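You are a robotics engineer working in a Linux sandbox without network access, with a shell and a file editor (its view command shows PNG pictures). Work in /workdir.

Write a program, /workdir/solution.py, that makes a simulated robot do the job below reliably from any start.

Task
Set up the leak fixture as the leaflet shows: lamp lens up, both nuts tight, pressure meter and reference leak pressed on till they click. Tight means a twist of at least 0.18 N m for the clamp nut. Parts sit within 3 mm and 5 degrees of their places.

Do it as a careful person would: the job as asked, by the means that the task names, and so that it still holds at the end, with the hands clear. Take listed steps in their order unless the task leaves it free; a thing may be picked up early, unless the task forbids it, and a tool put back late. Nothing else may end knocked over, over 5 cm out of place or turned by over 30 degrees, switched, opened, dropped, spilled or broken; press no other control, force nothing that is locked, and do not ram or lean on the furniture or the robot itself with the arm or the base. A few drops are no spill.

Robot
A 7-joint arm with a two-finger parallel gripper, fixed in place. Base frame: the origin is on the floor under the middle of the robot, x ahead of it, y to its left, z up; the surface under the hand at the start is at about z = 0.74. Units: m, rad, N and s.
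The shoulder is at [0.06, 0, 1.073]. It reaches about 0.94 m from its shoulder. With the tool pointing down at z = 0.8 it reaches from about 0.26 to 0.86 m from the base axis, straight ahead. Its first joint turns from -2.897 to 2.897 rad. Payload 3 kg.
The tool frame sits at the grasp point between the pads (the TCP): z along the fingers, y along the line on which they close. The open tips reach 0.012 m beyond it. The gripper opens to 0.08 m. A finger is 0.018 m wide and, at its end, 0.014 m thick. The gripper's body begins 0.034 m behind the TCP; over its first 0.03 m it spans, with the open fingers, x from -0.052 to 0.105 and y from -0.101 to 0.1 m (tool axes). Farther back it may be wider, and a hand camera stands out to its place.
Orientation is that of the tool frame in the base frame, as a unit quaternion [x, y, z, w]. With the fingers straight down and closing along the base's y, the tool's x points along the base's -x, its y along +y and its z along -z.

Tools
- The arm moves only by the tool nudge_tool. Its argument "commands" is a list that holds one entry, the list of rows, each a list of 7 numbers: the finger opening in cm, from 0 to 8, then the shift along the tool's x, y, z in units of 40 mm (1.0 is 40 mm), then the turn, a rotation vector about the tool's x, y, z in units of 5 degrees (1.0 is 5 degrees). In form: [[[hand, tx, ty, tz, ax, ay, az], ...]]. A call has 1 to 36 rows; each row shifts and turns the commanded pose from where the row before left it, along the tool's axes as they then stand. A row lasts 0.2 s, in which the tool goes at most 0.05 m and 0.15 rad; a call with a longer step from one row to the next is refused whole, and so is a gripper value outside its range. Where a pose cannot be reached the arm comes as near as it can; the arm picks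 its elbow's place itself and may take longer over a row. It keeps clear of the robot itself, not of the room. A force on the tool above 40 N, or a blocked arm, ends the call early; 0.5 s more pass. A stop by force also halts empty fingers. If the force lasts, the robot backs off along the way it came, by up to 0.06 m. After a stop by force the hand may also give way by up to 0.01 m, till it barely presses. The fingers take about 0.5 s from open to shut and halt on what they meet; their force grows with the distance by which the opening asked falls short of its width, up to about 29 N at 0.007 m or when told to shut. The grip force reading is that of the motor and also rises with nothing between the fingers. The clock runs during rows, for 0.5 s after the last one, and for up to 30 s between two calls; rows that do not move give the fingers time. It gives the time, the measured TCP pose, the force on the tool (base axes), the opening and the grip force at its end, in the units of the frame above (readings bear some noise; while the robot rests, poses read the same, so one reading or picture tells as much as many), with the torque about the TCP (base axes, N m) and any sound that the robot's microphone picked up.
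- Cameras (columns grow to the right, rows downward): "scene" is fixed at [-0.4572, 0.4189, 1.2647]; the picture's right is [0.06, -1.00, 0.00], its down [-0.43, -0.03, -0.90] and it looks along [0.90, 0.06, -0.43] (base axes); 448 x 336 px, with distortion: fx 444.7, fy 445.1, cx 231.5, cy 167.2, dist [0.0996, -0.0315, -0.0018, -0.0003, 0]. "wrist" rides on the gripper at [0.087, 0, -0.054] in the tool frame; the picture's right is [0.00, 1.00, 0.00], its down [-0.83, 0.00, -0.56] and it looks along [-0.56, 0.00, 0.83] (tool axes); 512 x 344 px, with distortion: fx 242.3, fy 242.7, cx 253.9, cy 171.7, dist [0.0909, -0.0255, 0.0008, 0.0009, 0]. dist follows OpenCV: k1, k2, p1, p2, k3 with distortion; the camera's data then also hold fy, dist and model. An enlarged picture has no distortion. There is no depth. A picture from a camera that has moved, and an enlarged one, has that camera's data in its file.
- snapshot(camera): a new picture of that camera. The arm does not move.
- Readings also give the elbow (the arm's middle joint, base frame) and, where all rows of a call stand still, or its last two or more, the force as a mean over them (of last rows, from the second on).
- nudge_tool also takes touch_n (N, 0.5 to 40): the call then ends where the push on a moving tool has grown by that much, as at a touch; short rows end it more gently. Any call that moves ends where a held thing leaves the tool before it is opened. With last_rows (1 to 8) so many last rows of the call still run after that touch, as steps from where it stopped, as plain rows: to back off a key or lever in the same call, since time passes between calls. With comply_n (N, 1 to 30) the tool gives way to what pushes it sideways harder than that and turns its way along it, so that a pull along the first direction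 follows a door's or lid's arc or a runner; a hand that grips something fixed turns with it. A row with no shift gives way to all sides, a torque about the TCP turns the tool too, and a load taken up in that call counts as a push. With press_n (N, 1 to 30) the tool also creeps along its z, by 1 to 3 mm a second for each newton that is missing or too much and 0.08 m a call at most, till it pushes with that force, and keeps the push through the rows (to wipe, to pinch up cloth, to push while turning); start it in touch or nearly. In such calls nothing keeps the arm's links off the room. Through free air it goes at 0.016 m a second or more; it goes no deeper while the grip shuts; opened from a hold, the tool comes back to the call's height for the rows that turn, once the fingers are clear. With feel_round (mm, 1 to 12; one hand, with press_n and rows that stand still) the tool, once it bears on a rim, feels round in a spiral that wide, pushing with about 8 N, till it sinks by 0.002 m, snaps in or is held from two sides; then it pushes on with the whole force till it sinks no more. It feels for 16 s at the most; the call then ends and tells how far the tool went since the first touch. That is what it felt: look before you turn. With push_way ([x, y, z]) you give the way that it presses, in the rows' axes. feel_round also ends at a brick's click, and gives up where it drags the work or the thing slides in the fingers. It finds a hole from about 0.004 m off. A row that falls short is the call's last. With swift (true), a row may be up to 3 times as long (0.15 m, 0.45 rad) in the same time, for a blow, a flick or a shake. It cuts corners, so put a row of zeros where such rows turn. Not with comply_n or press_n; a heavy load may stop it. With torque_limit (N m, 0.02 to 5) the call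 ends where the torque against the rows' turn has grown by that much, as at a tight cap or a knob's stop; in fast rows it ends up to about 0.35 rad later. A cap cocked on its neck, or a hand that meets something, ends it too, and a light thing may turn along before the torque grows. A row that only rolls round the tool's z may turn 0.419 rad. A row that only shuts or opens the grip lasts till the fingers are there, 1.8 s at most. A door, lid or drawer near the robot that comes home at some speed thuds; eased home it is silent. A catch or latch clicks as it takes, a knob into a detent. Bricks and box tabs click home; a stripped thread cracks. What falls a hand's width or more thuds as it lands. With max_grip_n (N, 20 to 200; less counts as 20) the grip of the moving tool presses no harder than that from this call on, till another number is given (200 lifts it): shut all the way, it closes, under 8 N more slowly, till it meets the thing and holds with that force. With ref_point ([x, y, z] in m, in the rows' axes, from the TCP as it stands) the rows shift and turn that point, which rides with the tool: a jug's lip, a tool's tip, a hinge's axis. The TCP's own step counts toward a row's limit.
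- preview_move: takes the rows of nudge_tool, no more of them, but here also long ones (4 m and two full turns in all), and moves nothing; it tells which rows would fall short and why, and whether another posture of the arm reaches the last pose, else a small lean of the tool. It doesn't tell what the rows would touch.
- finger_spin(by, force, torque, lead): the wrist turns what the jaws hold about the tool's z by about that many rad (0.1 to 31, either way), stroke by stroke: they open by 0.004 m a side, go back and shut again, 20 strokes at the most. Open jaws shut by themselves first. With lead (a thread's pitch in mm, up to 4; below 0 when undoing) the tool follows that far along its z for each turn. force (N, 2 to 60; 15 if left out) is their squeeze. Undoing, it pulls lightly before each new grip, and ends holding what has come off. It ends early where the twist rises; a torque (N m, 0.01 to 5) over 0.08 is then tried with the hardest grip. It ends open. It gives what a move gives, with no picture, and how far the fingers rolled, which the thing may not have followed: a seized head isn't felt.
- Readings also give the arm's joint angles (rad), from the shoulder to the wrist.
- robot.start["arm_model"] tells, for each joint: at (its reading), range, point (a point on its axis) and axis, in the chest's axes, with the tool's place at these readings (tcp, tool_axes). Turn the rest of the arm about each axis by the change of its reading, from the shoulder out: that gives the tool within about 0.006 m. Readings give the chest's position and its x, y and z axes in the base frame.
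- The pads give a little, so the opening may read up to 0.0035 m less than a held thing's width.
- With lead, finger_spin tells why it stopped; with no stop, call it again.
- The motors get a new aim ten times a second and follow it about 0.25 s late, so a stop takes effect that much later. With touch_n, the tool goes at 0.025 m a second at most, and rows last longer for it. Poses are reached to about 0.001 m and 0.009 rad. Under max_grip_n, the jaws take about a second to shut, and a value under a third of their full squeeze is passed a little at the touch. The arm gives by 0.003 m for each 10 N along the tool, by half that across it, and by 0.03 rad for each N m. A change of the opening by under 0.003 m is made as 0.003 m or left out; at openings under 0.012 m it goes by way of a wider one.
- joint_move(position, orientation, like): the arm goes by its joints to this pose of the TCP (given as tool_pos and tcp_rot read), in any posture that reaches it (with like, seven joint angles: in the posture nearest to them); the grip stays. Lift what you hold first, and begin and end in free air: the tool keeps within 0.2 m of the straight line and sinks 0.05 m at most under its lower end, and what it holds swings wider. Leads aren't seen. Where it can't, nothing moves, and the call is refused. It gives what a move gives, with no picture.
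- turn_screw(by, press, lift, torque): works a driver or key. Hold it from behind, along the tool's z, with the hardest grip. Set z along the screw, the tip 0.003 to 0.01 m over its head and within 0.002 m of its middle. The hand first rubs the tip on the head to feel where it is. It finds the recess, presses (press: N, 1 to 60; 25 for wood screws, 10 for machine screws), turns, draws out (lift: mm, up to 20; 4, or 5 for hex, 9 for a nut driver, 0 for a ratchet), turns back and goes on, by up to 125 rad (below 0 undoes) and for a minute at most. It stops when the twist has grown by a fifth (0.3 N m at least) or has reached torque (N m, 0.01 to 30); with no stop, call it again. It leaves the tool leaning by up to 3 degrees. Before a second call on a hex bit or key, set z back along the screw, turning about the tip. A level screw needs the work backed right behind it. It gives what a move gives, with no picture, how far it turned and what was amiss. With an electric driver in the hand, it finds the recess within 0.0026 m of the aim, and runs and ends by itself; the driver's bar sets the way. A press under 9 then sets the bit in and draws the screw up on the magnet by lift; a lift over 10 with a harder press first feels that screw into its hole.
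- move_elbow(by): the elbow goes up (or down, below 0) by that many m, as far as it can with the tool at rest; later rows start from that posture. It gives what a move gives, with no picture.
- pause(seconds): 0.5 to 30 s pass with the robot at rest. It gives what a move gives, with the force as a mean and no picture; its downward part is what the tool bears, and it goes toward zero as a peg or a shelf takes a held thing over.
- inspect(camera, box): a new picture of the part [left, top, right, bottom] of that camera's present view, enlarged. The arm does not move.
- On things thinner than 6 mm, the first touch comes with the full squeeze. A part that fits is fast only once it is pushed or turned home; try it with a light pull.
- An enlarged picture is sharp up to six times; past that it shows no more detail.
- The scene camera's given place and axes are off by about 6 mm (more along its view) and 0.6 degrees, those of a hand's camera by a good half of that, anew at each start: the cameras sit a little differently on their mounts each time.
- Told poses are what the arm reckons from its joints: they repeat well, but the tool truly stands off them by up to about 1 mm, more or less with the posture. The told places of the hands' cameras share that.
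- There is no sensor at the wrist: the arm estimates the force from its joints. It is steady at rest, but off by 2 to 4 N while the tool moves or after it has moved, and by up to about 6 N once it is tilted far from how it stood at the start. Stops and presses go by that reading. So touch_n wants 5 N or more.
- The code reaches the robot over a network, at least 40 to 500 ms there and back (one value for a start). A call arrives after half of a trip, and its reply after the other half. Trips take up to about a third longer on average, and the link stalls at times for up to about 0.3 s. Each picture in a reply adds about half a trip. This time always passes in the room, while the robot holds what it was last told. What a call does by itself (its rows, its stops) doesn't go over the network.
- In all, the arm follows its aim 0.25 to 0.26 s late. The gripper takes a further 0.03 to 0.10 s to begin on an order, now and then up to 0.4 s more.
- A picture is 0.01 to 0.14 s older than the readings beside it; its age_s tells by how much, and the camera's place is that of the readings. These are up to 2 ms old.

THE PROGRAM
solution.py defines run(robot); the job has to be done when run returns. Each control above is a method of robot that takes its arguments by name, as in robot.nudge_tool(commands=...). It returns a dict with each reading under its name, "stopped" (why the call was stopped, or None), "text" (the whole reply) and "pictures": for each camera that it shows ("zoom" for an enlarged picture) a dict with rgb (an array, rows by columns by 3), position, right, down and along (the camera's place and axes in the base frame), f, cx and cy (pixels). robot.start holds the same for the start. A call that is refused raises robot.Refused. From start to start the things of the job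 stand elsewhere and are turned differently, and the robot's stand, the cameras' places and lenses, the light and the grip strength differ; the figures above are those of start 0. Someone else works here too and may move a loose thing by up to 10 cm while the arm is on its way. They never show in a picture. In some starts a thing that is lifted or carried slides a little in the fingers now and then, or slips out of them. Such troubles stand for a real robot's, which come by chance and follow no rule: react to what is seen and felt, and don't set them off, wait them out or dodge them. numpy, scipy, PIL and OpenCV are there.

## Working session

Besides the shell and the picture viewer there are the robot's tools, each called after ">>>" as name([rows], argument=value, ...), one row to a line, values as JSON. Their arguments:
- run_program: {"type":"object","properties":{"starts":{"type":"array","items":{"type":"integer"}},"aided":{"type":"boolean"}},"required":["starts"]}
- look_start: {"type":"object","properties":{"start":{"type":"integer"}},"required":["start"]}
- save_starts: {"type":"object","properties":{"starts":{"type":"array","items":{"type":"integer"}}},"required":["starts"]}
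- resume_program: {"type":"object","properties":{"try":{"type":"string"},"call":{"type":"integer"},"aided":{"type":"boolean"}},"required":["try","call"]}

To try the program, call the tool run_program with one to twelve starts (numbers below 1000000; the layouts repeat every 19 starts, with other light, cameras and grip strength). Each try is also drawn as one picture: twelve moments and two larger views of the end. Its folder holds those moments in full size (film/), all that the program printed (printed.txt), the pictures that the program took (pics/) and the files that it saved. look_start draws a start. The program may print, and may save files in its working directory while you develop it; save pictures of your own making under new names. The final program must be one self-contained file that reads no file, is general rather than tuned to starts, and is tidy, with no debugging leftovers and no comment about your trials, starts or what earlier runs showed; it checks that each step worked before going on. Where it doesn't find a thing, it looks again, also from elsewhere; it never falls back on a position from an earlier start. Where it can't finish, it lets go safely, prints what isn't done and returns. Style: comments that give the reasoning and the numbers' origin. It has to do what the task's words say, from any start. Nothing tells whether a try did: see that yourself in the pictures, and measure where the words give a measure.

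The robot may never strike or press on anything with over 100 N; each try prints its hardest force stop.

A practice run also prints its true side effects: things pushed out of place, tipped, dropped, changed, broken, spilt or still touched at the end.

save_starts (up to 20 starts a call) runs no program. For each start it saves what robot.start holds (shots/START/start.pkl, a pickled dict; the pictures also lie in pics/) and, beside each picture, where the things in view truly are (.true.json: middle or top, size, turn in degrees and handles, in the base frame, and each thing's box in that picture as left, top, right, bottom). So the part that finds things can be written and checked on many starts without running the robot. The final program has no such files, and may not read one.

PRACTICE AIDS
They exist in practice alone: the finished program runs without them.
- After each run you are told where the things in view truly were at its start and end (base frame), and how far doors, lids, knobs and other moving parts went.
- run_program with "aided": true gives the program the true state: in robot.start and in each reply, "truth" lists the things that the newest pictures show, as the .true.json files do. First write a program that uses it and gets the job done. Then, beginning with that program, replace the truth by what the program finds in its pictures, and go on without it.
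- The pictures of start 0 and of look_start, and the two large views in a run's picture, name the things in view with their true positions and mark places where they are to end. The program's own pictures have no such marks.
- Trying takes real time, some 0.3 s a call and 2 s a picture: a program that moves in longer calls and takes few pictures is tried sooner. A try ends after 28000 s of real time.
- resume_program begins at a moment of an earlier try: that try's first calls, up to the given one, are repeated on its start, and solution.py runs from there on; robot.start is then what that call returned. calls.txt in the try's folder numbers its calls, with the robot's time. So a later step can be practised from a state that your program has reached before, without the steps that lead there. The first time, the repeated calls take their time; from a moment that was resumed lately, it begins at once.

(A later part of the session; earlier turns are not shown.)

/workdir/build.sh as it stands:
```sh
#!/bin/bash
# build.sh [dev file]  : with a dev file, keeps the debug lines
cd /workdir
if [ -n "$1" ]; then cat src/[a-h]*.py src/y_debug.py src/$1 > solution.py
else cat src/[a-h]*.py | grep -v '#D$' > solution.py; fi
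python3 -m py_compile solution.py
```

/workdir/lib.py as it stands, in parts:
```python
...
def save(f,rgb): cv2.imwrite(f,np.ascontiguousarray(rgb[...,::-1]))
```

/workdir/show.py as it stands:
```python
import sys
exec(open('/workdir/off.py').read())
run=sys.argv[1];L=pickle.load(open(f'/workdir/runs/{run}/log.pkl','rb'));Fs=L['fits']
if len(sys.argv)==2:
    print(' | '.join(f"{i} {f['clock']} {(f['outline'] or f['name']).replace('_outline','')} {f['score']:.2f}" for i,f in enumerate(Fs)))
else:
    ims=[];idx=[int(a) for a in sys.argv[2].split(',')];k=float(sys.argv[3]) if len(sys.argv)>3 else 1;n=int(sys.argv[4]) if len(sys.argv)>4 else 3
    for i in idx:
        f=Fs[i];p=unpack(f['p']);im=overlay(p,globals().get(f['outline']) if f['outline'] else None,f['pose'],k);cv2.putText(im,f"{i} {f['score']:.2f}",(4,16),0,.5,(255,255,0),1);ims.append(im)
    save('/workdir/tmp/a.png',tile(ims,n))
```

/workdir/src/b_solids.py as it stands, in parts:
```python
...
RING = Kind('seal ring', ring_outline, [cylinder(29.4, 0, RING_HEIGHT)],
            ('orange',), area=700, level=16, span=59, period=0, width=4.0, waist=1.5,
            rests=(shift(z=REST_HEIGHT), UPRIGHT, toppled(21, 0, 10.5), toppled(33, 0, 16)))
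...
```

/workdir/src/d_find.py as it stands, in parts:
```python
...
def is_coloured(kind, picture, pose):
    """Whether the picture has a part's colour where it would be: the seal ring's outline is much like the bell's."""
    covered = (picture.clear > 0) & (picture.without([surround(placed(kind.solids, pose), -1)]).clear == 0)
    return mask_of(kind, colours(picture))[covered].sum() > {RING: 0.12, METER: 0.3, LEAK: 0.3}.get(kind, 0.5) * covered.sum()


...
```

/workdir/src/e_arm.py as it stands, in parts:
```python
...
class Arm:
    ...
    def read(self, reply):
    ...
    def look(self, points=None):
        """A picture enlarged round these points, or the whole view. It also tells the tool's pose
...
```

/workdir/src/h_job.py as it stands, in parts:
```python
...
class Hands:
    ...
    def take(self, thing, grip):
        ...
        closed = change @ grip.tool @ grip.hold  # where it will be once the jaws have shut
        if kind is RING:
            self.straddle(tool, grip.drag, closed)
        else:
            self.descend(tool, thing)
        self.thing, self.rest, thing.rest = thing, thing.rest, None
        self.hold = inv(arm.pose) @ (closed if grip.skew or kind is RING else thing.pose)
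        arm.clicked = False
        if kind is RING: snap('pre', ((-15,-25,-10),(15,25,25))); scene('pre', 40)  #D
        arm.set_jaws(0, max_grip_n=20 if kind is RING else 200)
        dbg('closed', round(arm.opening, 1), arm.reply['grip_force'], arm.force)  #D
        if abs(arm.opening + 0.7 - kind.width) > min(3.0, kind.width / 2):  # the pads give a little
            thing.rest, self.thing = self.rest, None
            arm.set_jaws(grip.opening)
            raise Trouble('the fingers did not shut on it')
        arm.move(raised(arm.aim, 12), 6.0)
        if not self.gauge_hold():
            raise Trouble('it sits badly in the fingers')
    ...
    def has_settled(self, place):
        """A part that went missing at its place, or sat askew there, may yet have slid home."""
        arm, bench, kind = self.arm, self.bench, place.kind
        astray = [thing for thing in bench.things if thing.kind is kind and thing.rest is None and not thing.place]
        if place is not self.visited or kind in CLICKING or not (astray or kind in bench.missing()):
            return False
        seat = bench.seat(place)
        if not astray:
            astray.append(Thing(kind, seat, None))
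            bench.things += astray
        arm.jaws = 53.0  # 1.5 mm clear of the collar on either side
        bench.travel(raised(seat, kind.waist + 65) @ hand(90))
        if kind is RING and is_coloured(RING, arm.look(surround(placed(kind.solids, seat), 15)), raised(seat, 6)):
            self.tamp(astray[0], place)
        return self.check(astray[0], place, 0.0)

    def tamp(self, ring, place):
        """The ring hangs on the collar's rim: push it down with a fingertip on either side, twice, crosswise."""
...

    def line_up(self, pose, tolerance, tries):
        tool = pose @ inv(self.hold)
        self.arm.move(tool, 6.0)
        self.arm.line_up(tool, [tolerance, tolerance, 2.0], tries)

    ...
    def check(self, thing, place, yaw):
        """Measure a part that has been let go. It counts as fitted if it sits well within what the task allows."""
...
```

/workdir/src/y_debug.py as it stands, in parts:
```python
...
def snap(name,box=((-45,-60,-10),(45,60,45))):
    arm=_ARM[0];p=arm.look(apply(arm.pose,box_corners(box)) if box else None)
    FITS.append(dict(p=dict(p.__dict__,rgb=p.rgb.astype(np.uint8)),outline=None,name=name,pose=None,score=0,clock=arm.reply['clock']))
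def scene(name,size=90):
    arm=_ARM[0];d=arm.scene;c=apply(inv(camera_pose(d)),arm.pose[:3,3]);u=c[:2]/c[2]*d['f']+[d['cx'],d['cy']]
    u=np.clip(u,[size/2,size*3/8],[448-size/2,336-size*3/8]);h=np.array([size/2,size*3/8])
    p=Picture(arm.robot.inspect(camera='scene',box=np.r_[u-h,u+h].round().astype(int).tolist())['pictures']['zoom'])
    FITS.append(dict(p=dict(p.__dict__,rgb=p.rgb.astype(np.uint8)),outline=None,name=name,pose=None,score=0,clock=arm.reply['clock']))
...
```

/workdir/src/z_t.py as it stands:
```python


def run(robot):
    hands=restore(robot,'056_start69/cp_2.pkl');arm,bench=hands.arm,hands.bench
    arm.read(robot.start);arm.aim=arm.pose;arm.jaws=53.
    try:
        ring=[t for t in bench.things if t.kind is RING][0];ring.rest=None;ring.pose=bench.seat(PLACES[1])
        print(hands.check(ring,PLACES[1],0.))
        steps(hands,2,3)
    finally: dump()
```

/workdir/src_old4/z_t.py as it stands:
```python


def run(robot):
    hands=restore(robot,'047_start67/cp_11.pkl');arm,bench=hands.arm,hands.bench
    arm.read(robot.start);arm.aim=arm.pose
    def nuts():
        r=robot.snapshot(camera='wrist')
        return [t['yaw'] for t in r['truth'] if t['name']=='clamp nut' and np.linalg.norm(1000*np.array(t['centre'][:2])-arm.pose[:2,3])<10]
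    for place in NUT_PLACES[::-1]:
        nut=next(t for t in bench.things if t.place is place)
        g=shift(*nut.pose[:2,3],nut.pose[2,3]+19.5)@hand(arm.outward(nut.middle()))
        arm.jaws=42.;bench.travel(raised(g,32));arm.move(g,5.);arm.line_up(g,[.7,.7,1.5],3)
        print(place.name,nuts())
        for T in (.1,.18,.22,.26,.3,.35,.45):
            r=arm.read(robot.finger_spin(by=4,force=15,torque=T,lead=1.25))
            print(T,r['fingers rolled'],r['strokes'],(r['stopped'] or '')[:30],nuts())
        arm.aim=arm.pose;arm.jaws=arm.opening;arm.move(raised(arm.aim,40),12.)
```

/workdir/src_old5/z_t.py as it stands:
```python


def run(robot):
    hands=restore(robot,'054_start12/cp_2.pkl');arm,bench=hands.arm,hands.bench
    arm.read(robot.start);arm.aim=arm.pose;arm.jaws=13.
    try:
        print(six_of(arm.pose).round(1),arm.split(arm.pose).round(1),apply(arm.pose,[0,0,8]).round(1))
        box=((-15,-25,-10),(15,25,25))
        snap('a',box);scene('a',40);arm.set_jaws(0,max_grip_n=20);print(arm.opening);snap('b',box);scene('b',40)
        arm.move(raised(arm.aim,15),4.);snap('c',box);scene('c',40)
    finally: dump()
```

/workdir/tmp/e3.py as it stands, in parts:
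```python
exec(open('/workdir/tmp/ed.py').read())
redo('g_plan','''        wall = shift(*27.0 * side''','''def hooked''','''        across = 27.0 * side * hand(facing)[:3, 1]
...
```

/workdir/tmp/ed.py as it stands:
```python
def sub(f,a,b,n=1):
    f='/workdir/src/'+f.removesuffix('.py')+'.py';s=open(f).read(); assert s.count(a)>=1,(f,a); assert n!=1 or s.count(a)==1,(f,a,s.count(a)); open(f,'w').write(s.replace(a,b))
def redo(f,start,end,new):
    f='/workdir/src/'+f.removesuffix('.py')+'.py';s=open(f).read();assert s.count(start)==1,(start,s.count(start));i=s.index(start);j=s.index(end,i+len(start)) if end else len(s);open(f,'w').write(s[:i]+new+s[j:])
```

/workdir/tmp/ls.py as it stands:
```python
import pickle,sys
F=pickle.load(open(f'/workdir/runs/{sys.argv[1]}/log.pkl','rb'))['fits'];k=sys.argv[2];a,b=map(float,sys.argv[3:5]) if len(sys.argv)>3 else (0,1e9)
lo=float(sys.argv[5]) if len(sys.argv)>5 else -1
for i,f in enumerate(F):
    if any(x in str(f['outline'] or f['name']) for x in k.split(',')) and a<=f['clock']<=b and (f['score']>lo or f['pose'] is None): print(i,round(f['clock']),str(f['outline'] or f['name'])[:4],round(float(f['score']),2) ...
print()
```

```bash
cd /workdir; cat runs/058_start69/dbg.txt; sed -i 's/056_start69/056_start50/; s/arm.jaws=53./arm.jaws=14./' src/z_t.py; ./build.sh z_t.py
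```

```text
 125.7 PLACED seal ring [   0.7    1.9    7.9   -7.4  -16.5 -139.3] 1.0
 125.7 plan seal ring True (-1, 0, np.float64(5.6)) 0.0 38 r 674
 130.5 gauge seal ring [-0.1  0.3 -0.   0.3  0.4 -0. ] 0.9
 137.8 closed 3.9 19.1 [1.8 1.7 1.1]
 139.0 hold 0.9 [-0.5  0.6  1.3  2.1  2.9 -0.1]
 140.5 fixture [ 0.1  -0.11  0.13 -0.03  0.01 -0.01] 0.88
 146.1 hold 0.76 [ 0.4 -0.3 -0.6 -0.7  0.2  0. ]
 146.1 hook 2.9 [ 0.4 -1.   9.3 -2.3  0.6 -0.2]
 149.8 PLACED seal ring [ 0.8 -0.7  0.5 -0.1  0.1  0. ] 0.96
```

>>> resume_program(try="056_start50", call=74)

```text
start 50: the program ran to its end; ended at 165 s after 27 calls; force stops 0; side effects: none; picture: runs/059_start50/film.png
truly, at the start (base frame, m): nylon nest middle [0.237, 0.509, 0.758], turned -103.0 degrees; seal ring middle [0.303, 0.826, 0.755], turned 138.0 degrees; deck lamp middle [0.416, 0.324, 0.757], turned 111.0 degrees; test bell middle [0.332, 0.619, 0.755], turned 64.0 degrees; clamp bar middle [0.672, 0.335, 0.747], turned 130.0 degrees; pressure meter middle [0.754, 0.398, 0.759], turned 131.0 degrees; reference leak middle [0.699, 0.512, 0.751], turned -12.0 degrees; clamp nut middle [0.627, 0.282, 0.75], turned 141.0 degrees; clamp nut middle [0.688, 0.436, 0.75], turned 68.0 degrees
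truly, at the end (base frame, m): nylon nest middle [0.506, 0.505, 0.778], turned -45.0 degrees; seal ring middle [0.506, 0.505, 0.788], turned -66.0 degrees; deck lamp middle [0.416, 0.324, 0.757], turned 111.0 degrees; test bell middle [0.332, 0.619, 0.755], turned 64.0 degrees; clamp bar middle [0.672, 0.335, 0.747], turned 130.0 degrees; pressure meter middle [0.754, 0.398, 0.759], turned 131.0 degrees; reference leak middle [0.699, 0.512, 0.751], turned -12.0 degrees; clamp nut middle [0.627, 0.282, 0.75], turned 141.0 degrees; clamp nut middle [0.688, 0.436, 0.75], turned 68.0 degrees; leaflet middle [0.696, 0.775, 0.873], turned -51.0 degrees; seal rest middle [0.303, 0.826, 0.746], turned 48.0 degrees
False
```

```bash
cd /workdir; cat runs/059_start50/dbg.txt; sed -i 's/056_start50/056_start9/' src/z_t.py; ./build.sh z_t.py
```

```text
 120.4 PLACED seal ring [ 2.   2.1  8.1 -8.1 14.4 79.6] 0.98
 120.4 plan seal ring True (1, 0, np.float64(1.5)) 0.0 13 r 677
 130.8 gauge seal ring [-0.4  0.5 -0.3 -0.9  0.1  0. ] 0.88
 141.1 closed 4.3 21.9 [ 1.8  1.1 -0.2]
 150.2 fixture [0.12 0.49 0.03 0.1  0.35 0.06] 0.91
 159.8 hold 0.76 [-0.1  0.1 -0.2 -0.6 -0.1  0. ]
 159.8 hook 7.3 [-0.4  0.8 12.   7.5  0.1 -0.1]
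 164.5 PLACED seal ring [ 0.7 -0.4  0.5  0.1 -0.3 -0. ] 0.98
```

>>> resume_program(try="056_start9", call=72)

```text
start 9: the program ran to its end; ended at 114 s after 27 calls; force stops 0; side effects: none; picture: runs/060_start9/film.png
truly, at the start (base frame, m): nylon nest middle [0.2, 0.648, 0.758], turned -83.0 degrees; seal ring middle [0.18, 0.784, 0.755], turned 167.0 degrees; deck lamp middle [0.321, 0.746, 0.757], turned 149.0 degrees; test bell middle [0.533, 0.671, 0.755], turned -103.0 degrees; clamp bar middle [0.679, 0.237, 0.747], turned -116.0 degrees; pressure meter middle [0.518, 0.33, 0.759], turned 40.0 degrees; reference leak middle [0.618, 0.383, 0.751], turned 59.0 degrees; clamp nut middle [0.457, 0.299, 0.75], turned 175.0 degrees; clamp nut middle [0.36, 0.398, 0.75], turned -97.0 degrees
truly, at the end (base frame, m): nylon nest middle [0.435, 0.577, 0.778], turned -45.0 degrees; seal ring middle [0.436, 0.577, 0.788], turned -169.0 degrees; deck lamp middle [0.321, 0.746, 0.757], turned 149.0 degrees; test bell middle [0.533, 0.671, 0.755], turned -103.0 degrees; clamp bar middle [0.679, 0.237, 0.747], turned -116.0 degrees; pressure meter middle [0.518, 0.33, 0.759], turned 40.0 degrees; reference leak middle [0.618, 0.383, 0.751], turned 59.0 degrees; clamp nut middle [0.457, 0.299, 0.75], turned 175.0 degrees; clamp nut middle [0.36, 0.398, 0.75], turned -97.0 degrees; leaflet middle [0.703, 0.745, 0.873], turned -46.0 degrees; seal rest middle [0.18, 0.784, 0.746], turned 77.0 degrees
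False
```

```bash
cd /workdir; cat runs/060_start9/dbg.txt
```

```text
  89.8 PLACED seal ring [   1.2    1.6    7.7  -11.9  -13.7 -139.3] 1.0
  89.8 plan seal ring True (-1, 0, np.float64(5.6)) 0.0 38 r 688
  95.3 gauge seal ring [-0.3  0.1  0.1  0.2  0.2 -0. ] 0.91
 102.2 closed 3.8 18.9 [-0.3  1.7  0.2]
 103.4 hold 0.88 [-0.1  0.6  0.8  1.1  2.6 -0. ]
 104.8 fixture [ 0.05  0.4   0.16  0.06  0.02 -0.04] 0.89
 110.5 hook 2.7 [-0.7 -0.8 11.  -2.4  0.  -0.2]
 114.0 PLACED seal ring [-0.  -0.7  0.6 -0.   0.  -0. ] 0.98
```

```bash
cd /workdir; cat > tmp/e4.py <<'EOF'
exec(open('/workdir/tmp/ed.py').read())
redo('h_job','''        if kind is RING and is_coloured(RING, arm.look(''','''    def line_up(''','''        return self.check(astray[0], place, 0.0)

''')
sub('h_job','''        arm.jaws = 53.0  # 1.5 mm clear of the collar on either side
''','''        arm.jaws = 60.0
''')
sub('h_job',"        if kind is RING: snap('pre', ((-15,-25,-10),(15,25,25))); scene('pre', 40)  #D\n","")
EOF
python3 tmp/e4.py; for s in 8 9; do echo == $s; sed -n '/DROP lamp/,$p' runs/054_start$s/dbg.txt | grep -v elbow | head -30; done | cut -c1-120; for s in 6 2 14; do echo == $s; grep -B4 -A3 "TROUBLE [^d]" runs/054_start$s/dbg.txt | grep -v elbow | head -40; done | cut -c1-120
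```

```text
== 8
 184.5 DROP lamp [-60.  28. 131.]
 192.3 TROUBLE dropped for practice
 198.1 PLACED lamp [-1.  -0.4 -0.2  0.2 -0.1 -0. ] 0.2
 274.7 FAILURE fit the lamp the lamp was not found
== 9
 138.9 DROP lamp [-64.  13. 131.]
 144.9 TROUBLE dropped for practice
 149.2 PLACED lamp [-0.8 -0.1 -0.9  0.4 -0.   0. ] 0.14
 160.0 gauge lamp [ 0.  -0.3 -1.   0.3  0.  -0. ] 0.89
 167.8 drawn [-29. -28.  -0.] [-1.8  0.6  0.7] 
 168.9 gauge lamp [  0.6  -3.2  19.7 164.5   0.   -0. ] 0.32
 170.6 TROUBLE the arm was stopped on its way
 176.9 PLACED lamp [-1.1 -0.1 -0.3 -0.1 -0.5 -0. ] 0.18
 180.6 FAILURE fit the lamp the lamp is out of reach
== 6
 102.6 hook 6.6 [ 0.8 -1.4 11.4 -6.4  0.2 -0.1]
 106.4 PLACED seal ring [ 0.1 -1.2  0.6 -0.  -0.3  0. ] 1.0
 106.4 plan lamp True (15, 0) 0 11 r 800
 112.6 gauge lamp [ 0.4  1.8 -1.   0.   0.   0. ] 0.9
 116.8 TROUBLE it is not between the fingers
 118.9 plan lamp True (15, 0) 0 11 r 802
 123.5 gauge lamp [-1.2  4.4  0.2  0.   0.   0. ] 0.0
 123.5 TROUBLE it is not where it was
 131.0 plan lamp True (15, 0) 0 11 r 803
 137.8 gauge lamp [-0.3  1.3 -1.   0.   0.   0. ] 0.93
 143.8 closed 41.0 44.6 [ 0.1 -1.   2.4]
--
 165.8 plan lamp False (30, 0) 0 166 r 822
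 174.1 gauge lamp [-0.4  0.9 -0.1  0.   0.   0. ] 0.8
 180.4 closed 41.2 43.9 [-0.6 -1.7  2. ]
 181.7 hold 0.55 [-0. -0.  0. -0.  0. -0.]
 181.7 TROUBLE it sits badly in the fingers
 181.7 aside 96
 193.6 hold 0.55 [-0.  0. -0. -0.  0. -0.]
 208.9 PLACED lamp [-0.6 -0.7 -0.5  0.5 -0.1  0. ] 0.17
 211.4 plan lamp False (30, 180) 0 15 r 701
 216.6 gauge lamp [   1.4   -2.1   33.9 -179.6   -0.     0. ] 0.85
 216.6 TROUBLE it has to be taken another way
 219.1 plan lamp False (25, 180) 0 23 r 703
 228.6 gauge lamp [ 0.3  0.  -0.7  0.2  0.  -0. ] 0.93
 234.7 closed 40.7 43.7 [-1.  -1.1 -0.1]
--
 286.2 in [-0.4  0.2  2.1 -0.1  0.2  0.2] [-2.  -1.6  8. ]
 290.0 PLACED lamp [-1.7  0.3 -0.1  0.  -0.2  0. ] 1.0
 290.0 plan bell True (15, 0) 0 18 r 827
 297.6 gauge bell [11.6 -0.8 -1.4  0.   0.   0. ] 0.09
 297.6 TROUBLE it is not where it was
 302.7 plan bell False (-35, 0) 0 53 r 854
 316.3 gauge bell [ 0.7  1.  -0.3  0.   0.   0. ] 0.87
 323.3 closed 56.8 43.7 [-0.6 -1.5  0.9]
--
 337.4 plan bell True (0, 0) 0 6 r 700
 344.2 gauge bell [ 0.1  0.4 -0.6  0.   0.   0. ] 0.92
 350.6 closed 56.8 44.0 [-1.8 -0.7  1.4]
 352.4 hold 0.55 [ 0. -0.  0. -0.  0. -0.]
== 2
  49.7 gauge nest [ 1.3 -1.9 -0.2  0.   0.   0.1] 0.88
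  57.6 closed 49.3 40.1 [ 0.6  0.5 -1.5]
  59.0 hold 0.65 [ 0.1 -0.8 -0.4  0.2  0.4  0.8]
  65.9 hold 0.55 [-0.  0.  0.  0.  0.  0.]
  65.9 TROUBLE it sits badly in the fingers
  65.9 aside 0
  71.6 hold 0.68 [ 0.1 -0.   0.5  0.9  0.1  3.6]
  81.5 gauge nest [-0.3 -0.6 -0.1  0.   0.  -0. ] 0.77
== 14
 417.1 gauge reference leak [ 0.8 -3.5  0.9 -0.2  0.  -0. ] 0.9
 417.1 plan reference leak True (25, 180) 0 30 r 696
 419.5 gauge reference leak [ 0.2  0.1 -0.2 -0.   0.  -0. ] 0.94
 425.1 closed 19.5 39.1 [ 2.9 -0.8  1.1]
 436.3 TROUBLE the arm was stopped on its way
 436.3 aside 91
 458.0 gauge reference leak [ 1.  -0.1  0.3  0.1  0.   0. ] 0.99
```

```bash
cd /workdir; grep -n "^ 42[5-9]\|^ 43[0-6]" runs/054_start14/log.txt | cut -c1-330; python3 tmp/ls.py 054_start2 nest 57 75; python3 tmp/ls.py 054_start6 bell 320 420; sed -n '/350.6 closed/,$p' runs/054_start6/dbg.txt | grep -v elbow | cut -c1-100
```

```text
406: 425.1 closed 19.5 39.1 [ 2.9 -0.8  1.1]
407: 425.1 #301 nudge_tool {} 3 -> 426.3 0.0195 38.6 [2.9, -0.8, 0.1] [0.11, 0.31, -0.02] Q -0.04 0.89 0.45 1.82 -0.11 0.18 -0.74 EQ 
408: 426.3 hold [-19.2    0.13  15.35] [-0.12 -0.8  -0.94 -0.26 -0.02 -0.54] 1.0 19.5
409: 426.3 travel [68 69 71 73 75 83 88 89 87 82 77 81]
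410: 426.3 #303 nudge_tool {} 36 -> 435.0 0.0195 38.7 [5.6, 1.8, -1.8] [0.07, 0.58, 0.38] Q 0.07 1.44 0.44 0.59 0.44 1.79 0.86 EQ 
411: 435.0 #304 nudge_tool {} 3 -> 436.3 0.0195 39.0 [4.9, 1.0, -1.5] [0.01, 0.57, 0.47] Q 0.06 1.51 0.55 0.49 0.36 1.85 0.95 EQ 
412: 436.3 stop [-0.2 -2.1  0.4 -0.5 -1.9 -3.6] [ 4.9  1.  -1.5]
413: 436.3 TROUBLE the arm was stopped on its way
414: 436.3 aside 91
415: 436.3 #305 move_elbow {'by': 0.3}  -> 440.2 0.0195 39.1 [4.5, 0.2, -0.1] [0.02, 0.38, 0.3] Q 0.06 1.5 0.55 0.51 0.36 1.84 0.95 EQ 
80 59 nest 0.65 440 739 752 1.0 | 81 59 nest 0.59 440 738 754 1.0 | 82 66 nest 0.53 504 507 792 1.0 | 83 66 nest 0.53 504 507 792 1.0 | 84 72 nest 0.68 323 448 789 1.0 | 85 72 nest 0.63 323 448 789 1.0 | 
246 320 bell 1.0 588 671 740 1.0 | 247 324 bell 0.93 588 673 752 1.0 | 248 329 bell 0.95 349 637 789 1.0 | 249 337 bell 0.92 350 637 741 1.0 | 250 344 bell 0.93 350 637 740 1.0 | 251 348 bell 0.97 350 637 740 1.0 | 252 352 bell 0.11 350 635 752 1.0 | 253 352 bell 0.38 350 637 747 1.0 | 254 356 bell 0.09 349 637 790 1.0 | 255 356 bell 0.51 349 636 787 1.0 | 256 363 bell 0.94 349 638 740 1.0 | 257 368 bell 0.88 349 638 740 1.0 | 258 372 bell 0.95 349 637 740 1.0 | 259 375 bell 0.91 350 638 751 1.0 | 260 381 bell 0.2 506 505 823 1.0 | 261 381 bell 0.37 505 505 815 1.0 | 262 389 bell 0.4 506 504 789 1.0 | 263 389 bell 0.4 506 504 789 1.0 | 264 392 bell 0.78 372 410 742 1.0 | 265 392 bell 0.3 371 411 769 0.0 | 266 392 bell 0.14 396 409 769 0.0 | 267 392 bell 0.54 372 410 766 -1.0 | 271 397 bell 0.93 372 410 740 1.0 | 272 402 bell 0.96 372 410 740 1.0 | 273 405 bell 0.95 372 410 752 1.0 | 274 409 bell 0.93 506 505 822 1.0 | 276 414 bell 0.94 507 505 791 1.0 | 277 417 bell 0.88 507 504 791 1.0 | 278 417 bell 0.9 507 504 791 1.0 | 
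 350.6 closed 56.8 44.0 [-1.8 -0.7  1.4]
 352.4 hold 0.55 [ 0. -0.  0. -0.  0. -0.]
 352.4 TROUBLE it sits badly in the fingers
 352.4 aside 0
 355.6 hold 0.55 [ 0. -0.  0. -0.  0.  0.]
 363.0 gauge bell [-0.7  0.1 -0.2  0.   0.  30. ] 0.94
 363.0 plan bell True (0, 0) 0 7 r 700
 367.7 gauge bell [ 0.4  0.  -0.1  0.   0.   0. ] 0.88
 373.7 closed 57.2 44.3 [-1.1 -1.4  2.9]
 381.2 hold 0.55 [-0.  0.  0.  0.  0.  0.]
 381.2 TROUBLE it sits badly in the fingers
 381.2 aside 0
 385.1 TROUBLE it slipped out of the fingers
 389.1 PLACED bell [-1.9 -1.1 -1.  -0.6 -1.5 -0. ] 0.4
 391.6 plan bell True (0, 0) 0 7 r 515
 397.4 gauge bell [-0.3  0.2 -1.6  0.   0.   0. ] 0.93
 403.5 closed 56.8 43.4 [-0.8 -0.2  2.2]
 408.8 fixture [ 0.08 -0.17  0.1  -0.   -0.01 -0.03] 0.89
 413.8 in [ 0.5 -0.5  0.6 -0.  -0.3  0.3] [-1.4 -3.  11.4]
 417.4 PLACED bell [-1.1 -0.6  0.4  0.   0.1  0.3] 0.9
 417.4 plan bar True (0, 0) 0 12 r 738
 421.7 gauge bar [ 0.2 -1.1 -1.2  0.   0.  -0.1] 0.96
 427.1 closed 23.6 44.0 [-1.5 -1.3  2.7]
 434.3 fixture [-0.06  0.21 -0.07  0.05  0.1  -0.12] 0.72
 441.3 hold 0.73 [ 0.1  0.  -0.1  0.7 -0.5  0.1]
 441.3 in [-0.4 -0.8  0.4 -0.8 -0.1 -0.1] [-3.7 -1.9 10.9]
 445.2 PLACED bar [-0.5 -0.2  0.1 -0.2 -0.4 -0. ] 0.93
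 445.2 plan nut True (0, 0) 0 0 r 632
 451.0 gauge nut [ 0.5  0.2 -0.5  0.   0.   0.1] 1.0
 457.0 closed 30.8 44.4 [-0.4 -1.7  2.2]
 463.5 fixture [ 0.14 -0.17  0.46  0.05 -0.    0.13] 0.97
 468.9 in [ 0.2  0.6 -0.5 -0.1  0.4  0.3] [-3.  -4.5  9.1]
 472.7 PLACED nut [ 0.5  0.4 -0.4 -0.1  0.5  0.4] 1.0
 472.7 plan nut True (15, 0) 0 5 r 820
 476.9 gauge nut [ 0.6  0.3 -0.2  0.   0.   0.1] 1.0
 482.4 closed 30.6 44.0 [ 0.  -1.6  2.8]
 487.4 fixture [ 0.07  0.24 -0.44 -0.02 -0.15 -0.05] 0.82
 491.8 in [ 0.2  0.1  7.8  0.   0.5 -0.2] [-2.  -3.6  8.5]
 493.2 fixture [ 0.07 -0.18  0.06 -0.07 -0.12 -0.  ] 0.76
 498.6 in [-0.3 -0.  -0.   0.1 -0.3  1.3] [-3.4 -6.   8.9]
 502.4 PLACED nut [ 0.2 -0.1 -0.2  0.  -0.1  0.8] 1.0
 502.4 plan pressure meter True (-15, 0) 0 8 r 508
 506.6 gauge pressure meter [-0.1 -0.1  1.   0.   0.  -0. ] 0.78
 512.6 closed 37.0 44.2 [-0.6 -2.1  2.3]
 523.7 DROP pressure meter [ -13. -104.   66.]
 530.1 TROUBLE dropped for practice
 537.9 plan pressure meter False (25, 0) 0 160 r 544
 543.8 gauge pressure meter [-0.4  0.2  0.6  0.   0.   0. ] 0.86
 551.0 closed 36.9 44.2 [ 0.2 -1.9  2.2]
 552.2 aside 101
 578.6 plan pressure meter False (15, 180) 0 8 r 513
 584.1 gauge pressure meter [ 0.7  1.   0.5 -0.1  0.   0. ] 0.9
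 591.1 closed 36.5 43.8 [-0.7 -0.9  0.9]
 592.4 aside 0
 605.2 TROUBLE it slipped out of the fingers
 613.5 plan pressure meter False (-15, 180) 0 47 r 530
 620.7 gauge pressure meter [ 1.3 -1.3  0.8 -0.   0.   0. ] 0.88
 626.9 closed 36.5 43.5 [-2.  -3.   1.2]
 628.2 aside 26
 706.7 FAILURE fit the pressure meter the pressure meter was not found
 714.6 plan reference leak True (25, 180) 0 26 r 766
 720.8 gauge reference leak [1.6 1.2 0.6 0.2 0.  0. ] 0.92
 726.3 closed 20.7 43.4 [-1.  -1.9  2.7]
 741.4 DROP reference leak [ 81.  31. 136.]
 747.7 TROUBLE dropped for practice
 809.6 plan reference leak True (-25, 0) 0 23 r 707
 821.2 gauge reference leak [-0.7 -0.3  0.7  0.   0.  -0. ] 0.97
 828.1 closed 20.5 43.4 [-0.9 -3.   1.2]
 829.4 hold 0.55 [ 0. -0. -0.  0.  0. -0.]
 829.4 TROUBLE it sits badly in the fingers
 829.4 aside 0
 842.4 gauge reference leak [ 1.3  1.4 -0.1  0.   0.  30. ] 0.72
 842.4 plan reference leak True (-15, 0) 0 12 r 702
 848.0 gauge reference leak [-0.4 -0.3  0.4  0.   0.  -0. ] 0.76
 853.5 closed 20.7 44.2 [-1.9 -2.2  2.3]
 862.5 fixture [-0.04 -0.34  0.12 -0.1   0.02 -0.01] 0.8
 868.2 hold 0.76 [ 0.   0.   0.  -0.2  0.1 -0. ]
 868.2 in [-0.3  0.7  0.7  0.2  0.3  0.2] [-3.4 -3.1 11.6]
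 870.5 pressed [-4.9 -5.5 24.4] True
 874.6 PLACED reference leak [ 0.1  0.4  0.1 -0.1 -0.4 -0. ] 0.83
```

```bash
cd /workdir; python3 show.py 054_start6 251,252,253,254,259,260,261,274 0.75 4; cp tmp/a.png tmp/b.png; python3 show.py 054_start2 79,80,82,84 0.75 4; python3 -c "
from PIL import Image
a=Image.open('tmp/b.png');b=Image.open('tmp/a.png');c=Image.new('RGB',(a.width,a.height+b.height));c.paste(a,(0,0));c.paste(b,(0,a.height));c.save('tmp/a.png')"; sed -n 1,217p src/b_shapes.py
```

```text
# ---------------------------------------------------------------------------
# Outlines. Each thing is described by the edges that a camera at `eye` (in the
# thing's own frame, z up from its foot) sees of it. An edge is a table with one
# row per point: place, tangent, outward direction, and the mix of red, green
# and blue that falls off outward across it. All sizes are measured on enlarged
# pictures from the calibrated hand camera, to about 0.2 mm.
# ---------------------------------------------------------------------------

LIGHT = np.array([0.33, 0.33, 0.33])
DARK = -LIGHT
RED = np.array([0.5, -0.5, 0.0])
BLUE = np.array([-0.5, 0.0, 0.5])
ORANGE = np.array([0.6, -0.3, -0.3])
YELLOW = np.array([0.4, 0.2, -0.6])
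EITHER = np.zeros(3)  # any change of colour: the ground behind the edge varies
CLOSE = 220.0  # from farther off, edges under a millimetre apart run together

POST_X, STUD_TOP, BAR_SEAT = 70.0, 112.3, 80.6
PLATE_TOP, DOWEL_TOP = 20.0, 37.6
PORT_X, PORT_Y, PORT_TOP, NIPPLE_TOP = 80.0, -52.0, 28.0, 42.0
NEST_DECK, NEST_TOP, NEST_FLOOR = 25.4, 37.0, 14.6
RING_HEIGHT, REST_HEIGHT = 4.6, 13.4


def edge(points, tangents, outward, colour):
    return np.hstack(np.broadcast_arrays(points, tangents, outward, colour))


def rim(radius, z, colour, eye, half=None, at=(0.0, 0.0), count=40):
    """A level circle, or its half that is 'near' to the eye or 'far' from it."""
    angles = np.linspace(0, 2 * np.pi, count, endpoint=False)
    outward = np.stack([np.cos(angles), np.sin(angles), 0 * angles], 1)
    points = radius * outward + [*at, z]
    rows = edge(points, np.cross(UP, outward), outward, colour)
    if half is None:
        return rows
    facing = np.sum(outward * unit((eye - points) * [1, 1, 0]), 1)
    return rows[facing > 0.15 if half == 'near' else facing < -0.15]


def line(a, b, outward, colour, count):
    a, b = np.array(a, float), np.array(b, float)
    return edge(a + np.linspace(0.07, 0.93, count)[:, None] * (b - a), unit(b - a), outward, colour)


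def flanks(radius, low, high, colour, eye, at=(0.0, 0.0), count=8):
    """The two straight sides of a cylinder's silhouette."""
    toward = eye[:2] - at
    spread = np.degrees(np.arccos(min(radius / np.linalg.norm(toward), 1.0)))
    sides = [heading(bearing(toward) + way * spread) for way in (1, -1)]
    return np.vstack([line(radius * s + [*at, low], radius * s + [*at, high], s, colour, count) for s in sides])


def drum(radius, low, high, colour, eye, at=(0.0, 0.0), count=40):
    """The two round ends of a cylinder's silhouette."""
    return np.vstack([rim(radius, low, colour, eye, 'near' if eye[2] > low else 'far', at, count),
                      rim(radius, high, colour, eye, 'far' if eye[2] > high else 'near', at, count)])


def past(rows, eye, radius, *levels):
    """Those of some edges that the eye sees past level discs round the axis."""
    way = (np.array(levels)[:, None] - rows[:, 2]) / (eye[2] - rows[:, 2] + 1e-9)
    crossing = rows[:, :2] + way[..., None] * (eye[:2] - rows[:, :2])
    return rows[~((way > 0) & (way < 1) & (np.linalg.norm(crossing, axis=-1) < radius)).any(0)]


def steepness(eye, z):
    """How steeply the eye looks down on a level: 0 from the side, below 0 from underneath."""
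    return (eye[2] - z) / np.linalg.norm(eye[:2])


def block(x0, x1, y0, y1, low, high, colour, eye, spacing=6.0):
    """The level edges of a block's silhouette, and the top edges of the sides that face the eye."""
    corners = np.array([[x0, y0, 0], [x1, y0, 0], [x1, y1, 0], [x0, y1, 0]], float)
    rows = []
    for a, b in zip(corners, np.roll(corners, -1, 0)):
        outward = np.cross(unit(b - a), UP)
        count = max(5, int(np.linalg.norm(b - a) / spacing))
        facing = unit(eye - (a + b) / 2) @ outward
        z = UP * (low if facing > 0 else high)
        rows.append(line(a + z, b + z, outward, colour, count))
        if facing > 0.3:
            rows.append(line(a + UP * high, b + UP * high, outward, EITHER, count // 2))
    return np.vstack(rows)


def finger_outline(opening):
    """In the tool frame: the crisp edges of the pale fingers and their dark pads, from the pads' faces."""
    edges = (((8.22, 9.42, 12.0), (8.37, 9.37, -4.2), (0, -1, 0), LIGHT),
             ((8.2, 14.32, 10.5), (8.46, 14.32, -4.8), (0, 1, 0), LIGHT),
             ((8.9, 7.99, -5.21), (-9.35, 7.97, -5.21), (0, -1, 0), LIGHT),
             ((8.57, 15.18, -4.61), (9.9, 25.04, -21.51), (0, 1, 0), LIGHT),
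             ((-9.44, 7.75, -4.93), (-10.32, 13.04, -13.95), (0, -1, 0), LIGHT),
             ((6.5, 10.1, 12.03), (6.26, 13.59, 12.21), (0, 0, 1), LIGHT),
             ((-8.01, 2.0, -5.3), (-8.23, 8.0, -5.35), (-1, 0, 0), DARK))
    rows = np.vstack([line(a, b, outward, colour, 14) for a, b, outward, colour in edges])
    rows[:, 1] += opening / 2
    return np.vstack([rows, rows * ([1, -1, 1] * 3 + [1, 1, 1])])


def fixture_outline(eye):
    """Origin under the centre hole, x from the blue port to the red one, y toward the leaflet."""
    rows = [rim(2.85, PLATE_TOP, DARK, eye, count=12)]
    for side, colour in ((1, RED), (-1, BLUE)):
        rows += [drum(4.7, 20.6, 23.6, DARK, eye, at, 20) for at in ((side * 38, -66), (side * 100, 34))]
        rows.append(drum(10.63, 20.8, 27.35, colour, eye, (side * PORT_X, PORT_Y), 28))
    for a, b, outward in (((110, -77.7), (110, 44.1), (1, 0, 0)), ((-110, -77.7), (-110, 44.1), (-1, 0, 0)),
                          ((-110, -77.7), (110, -77.7), (0, -1, 0)), ((-110, 44.1), (110, 44.1), (0, 1, 0))):
        if (eye - [*a, 0]) @ outward < 0:  # only the far edges stand clean against the mat
            rows.append(line([*a, PLATE_TOP], [*b, PLATE_TOP], outward, LIGHT, 14))
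    return np.vstack(rows)


def leaflet_outline(eye):
    """The foot of the leaflet and the lowest part of its sides; z runs up the sheet."""
    return np.vstack([line((-210, 0, 0), (210, 0, 0), (0, 0, -1), LIGHT, 24)]
                     + [line((x, 0, 0), (x, 0, 80), (x / 210, 0, 0), LIGHT, 10) for x in (-210, 210)])


def nest_outline(eye):
    return np.vstack([block(-44, 44, -29, 29, 0.5, NEST_DECK, EITHER, eye), rim(21.9, 35.5, DARK, eye)]
                     + [rim(3.6, NEST_DECK, DARK, eye, at=(x, 0), count=16) for x in (-35, 35)])


def ring_outline(eye):
    return np.vstack([drum(29.4, 0.3, RING_HEIGHT, ORANGE, eye, count=48),
                      rim(25.4, RING_HEIGHT, -ORANGE, eye, 'near', count=48),
                      rim(25.4, 0.3, -ORANGE, eye, 'far', count=48)])


def lamp_outline(eye):
    """The black body, and the lens with its yellow chip. Seen at a flat angle, an end glares all over."""
    steep = steepness(eye, 34)
    rows = [drum(20.8, 0.4, 33.6, EITHER, eye, count=28)]
    if steep > 0.05:
        rows += [rim(16.4, 32.8, LIGHT, eye, 'far'), rim(16.4, 34.1, LIGHT, eye, 'near'),
                 rim(5.0, 33.6, YELLOW, eye, count=20) if steep > 0.5 else rim(20.0, 34.0, LIGHT, eye, 'near')]
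    if -2 < steep < 0.5:
        rows.append(flanks(21.0, 1, 33, EITHER, eye))
    if steepness(eye, 0) < -0.1:
        rows.append(rim(20.0, 0.0, EITHER, eye, 'near', count=16))
    return np.vstack(rows)


def bell_outline(eye):
    """The glass, which looks darker along its lowest 3.7 mm, and the steel boss on it."""
    rows = [rim(29.05, 3.7, EITHER, eye, 'near', count=48), flanks(29.05, 4, 24, EITHER, eye, count=4)]
    if eye[2] < 30:
        rows += [drum(28.9, 0.1, 25.2, EITHER, eye, count=48), rim(29.05, 0.0, EITHER, eye, 'near', count=32)]
        if steepness(eye, 0) < -0.3:
            rows.append(rim(26.5, 0.0, EITHER, eye, count=48))
        return np.vstack(rows)
    rows += [rim(28.7, 25.2, EITHER, eye, 'far', count=48), rim(11.64, 29.45, EITHER, eye, 'far')]
    if np.linalg.norm(eye) < CLOSE:
        rows += [rim(radius, z, colour, eye, 'near', count=32) for radius, z, colour in (
            (29.05, 0.0, EITHER), (29.05, 25.1, EITHER), (11.6, 26.1, DARK), (11.15, 29.9, EITHER))]
    return np.vstack(rows)


def bar_outline(eye):
    return np.vstack([block(-85.9, 85.9, -12, 12, 0.4, 13.9, BLUE, eye)]
                     + [rim(5.75, 13.9, DARK, eye, at=(x, 0), count=24) for x in (-POST_X, POST_X)])


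def nut_outline(eye):
    """18 teeth between radii 14.8 and 16.1 on a brass boss 6.4 high, and the bore."""
    corners = np.array([(16.14, 14.84)[k % 2] * heading(10 * k) for k in range(37)])
    middles, tangents = (corners[1:] + corners[:-1]) / 2, unit(np.diff(corners, axis=0))
    facing = np.sum(unit(middles) * unit((eye - middles) * [1, 1, 0]), 1)
    rows = [edge(middles + z * UP, tangents, np.cross(tangents, UP), YELLOW)[side * np.sign(eye[2] - z) * facing > 0.35]
            for z, side in ((6.4, 1), (19.35, -1))]
    if steepness(eye, 20) > 0.1:
        rows.append(rim(4.23, 19.72, DARK if steepness(eye, 20) < 3 else EITHER, eye, count=32))  # or light shows through
    if -1 < steepness(eye, 20) < 0.5:
        rows += [flanks(16.0, 6.4, 19.35, YELLOW, eye, count=5),
                 past(np.vstack([flanks(9.0, 0.5, 6, EITHER, eye, count=3), rim(8.9, 0.4, EITHER, eye, 'near', count=28)]),
                      eye, 16.0, 6.4)]
    if steepness(eye, 0) < -0.1:
        rows = [past(np.vstack(rows), eye, 9.3, 0.0, 3.0), rim(8.9, 0.4, EITHER, eye, 'far', count=28),
                rim(4.2, 0.8, DARK, eye, 'far', count=32)]
    return np.vstack(rows)


def meter_outline(eye):
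    """The white dial, its black hub and the steel case, whose side mirrors the mat if it is seen steeply.
    The blue foot, which from above merges with its port, counts only from the side and from underneath."""
    steep, close = steepness(eye, 40), np.linalg.norm(eye) < CLOSE
    rows = [rim(18.9, 38.3, EITHER, eye, 'near')] if steep > -0.7 else []
    if close or steep < 0.5:
        rows.append(rim(18.8, 24.1, EITHER, eye, 'near'))
    if steep > 0.15:
        rows.append(rim(1.77, 39.7, DARK, eye, count=16))
        rows += ([rim(16.94, 39.6, LIGHT, eye, count=48), rim(17.8, 39.2, DARK, eye, 'near')] if close
                 else [rim(18.1, 39.0, LIGHT, eye, 'far', count=48)])
    if steep < 0.5:
        foot = np.vstack([rim(11.0, 0.5, BLUE, eye, 'near' if eye[2] > 0 else 'far'), flanks(11.0, 1, 18, BLUE, eye)])
        rows += [past(foot, eye, 19.0, 24.0), flanks(18.9, 24.5, 38, EITHER, eye, count=3)]
    if steepness(eye, 0) < -0.2:
        rows += [past(rim(18.8, 24.1, EITHER, eye, 'far'), eye, 11.3, 0.0, 6.0, 12.0, 18.0),
                 rim(4.85, 1.0, DARK, eye, count=20)]
    return np.vstack(rows)


def leak_outline(eye):
    """z runs from the socket's mouth to the brass tip. Seen end on, the mouth merges with its port."""
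    end_on = steepness(eye, 40) > 2
    shoulder = (10.4, 39.1) if abs(steepness(eye, 40)) > 1 else (9.5, 40.0)  # the two edges of a chamfer
    rows = [rim(*shoulder, RED, eye, 'far' if eye[2] > 40 else 'near')]
    if eye[2] > 60 and np.linalg.norm(eye) < CLOSE:  # the tip, the shoulder, and the groove between the halves
        rows += [rim(5.95, 43.1, -RED, eye, None if end_on else 'near'), rim(10.45, 38.9, EITHER, eye, 'near'),
                 rim(10.45, 19.0, LIGHT, eye, 'near', count=60), rim(11.0, 18.8, DARK, eye, 'near', count=60)]
    if not end_on:
        rows += [flanks(11.0, 1, 18, RED, eye, count=10), flanks(10.5, 20, 39, RED, eye, count=10),
                 rim(11.0, 0.5, RED, eye, 'near' if eye[2] > 0 else 'far')]
    return np.vstack(rows)
```

View /workdir/tmp/a.png

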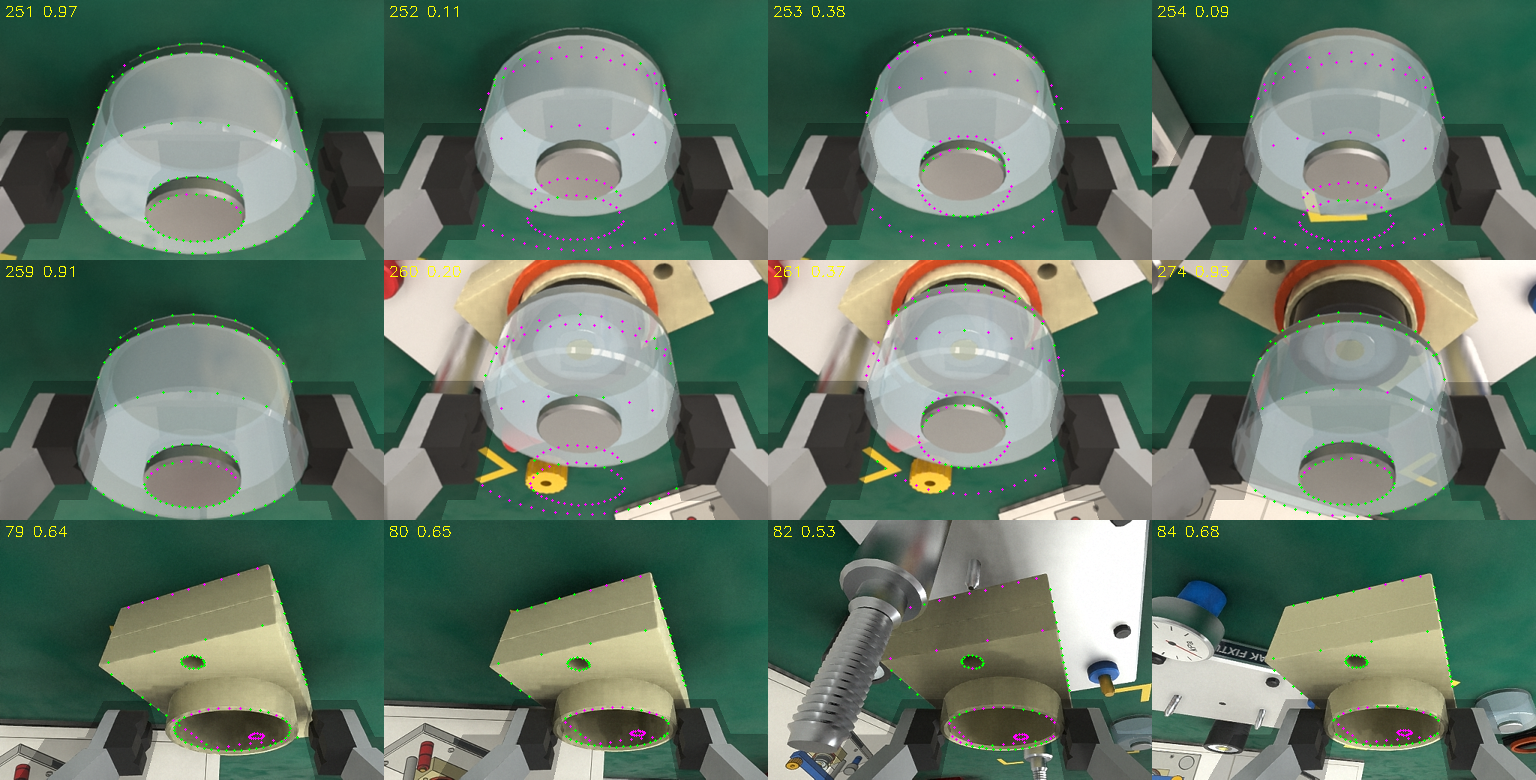

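```bash
cd /workdir; python3 show.py 054_start2 80,82 1.5 2
```

```text
(no output)
```

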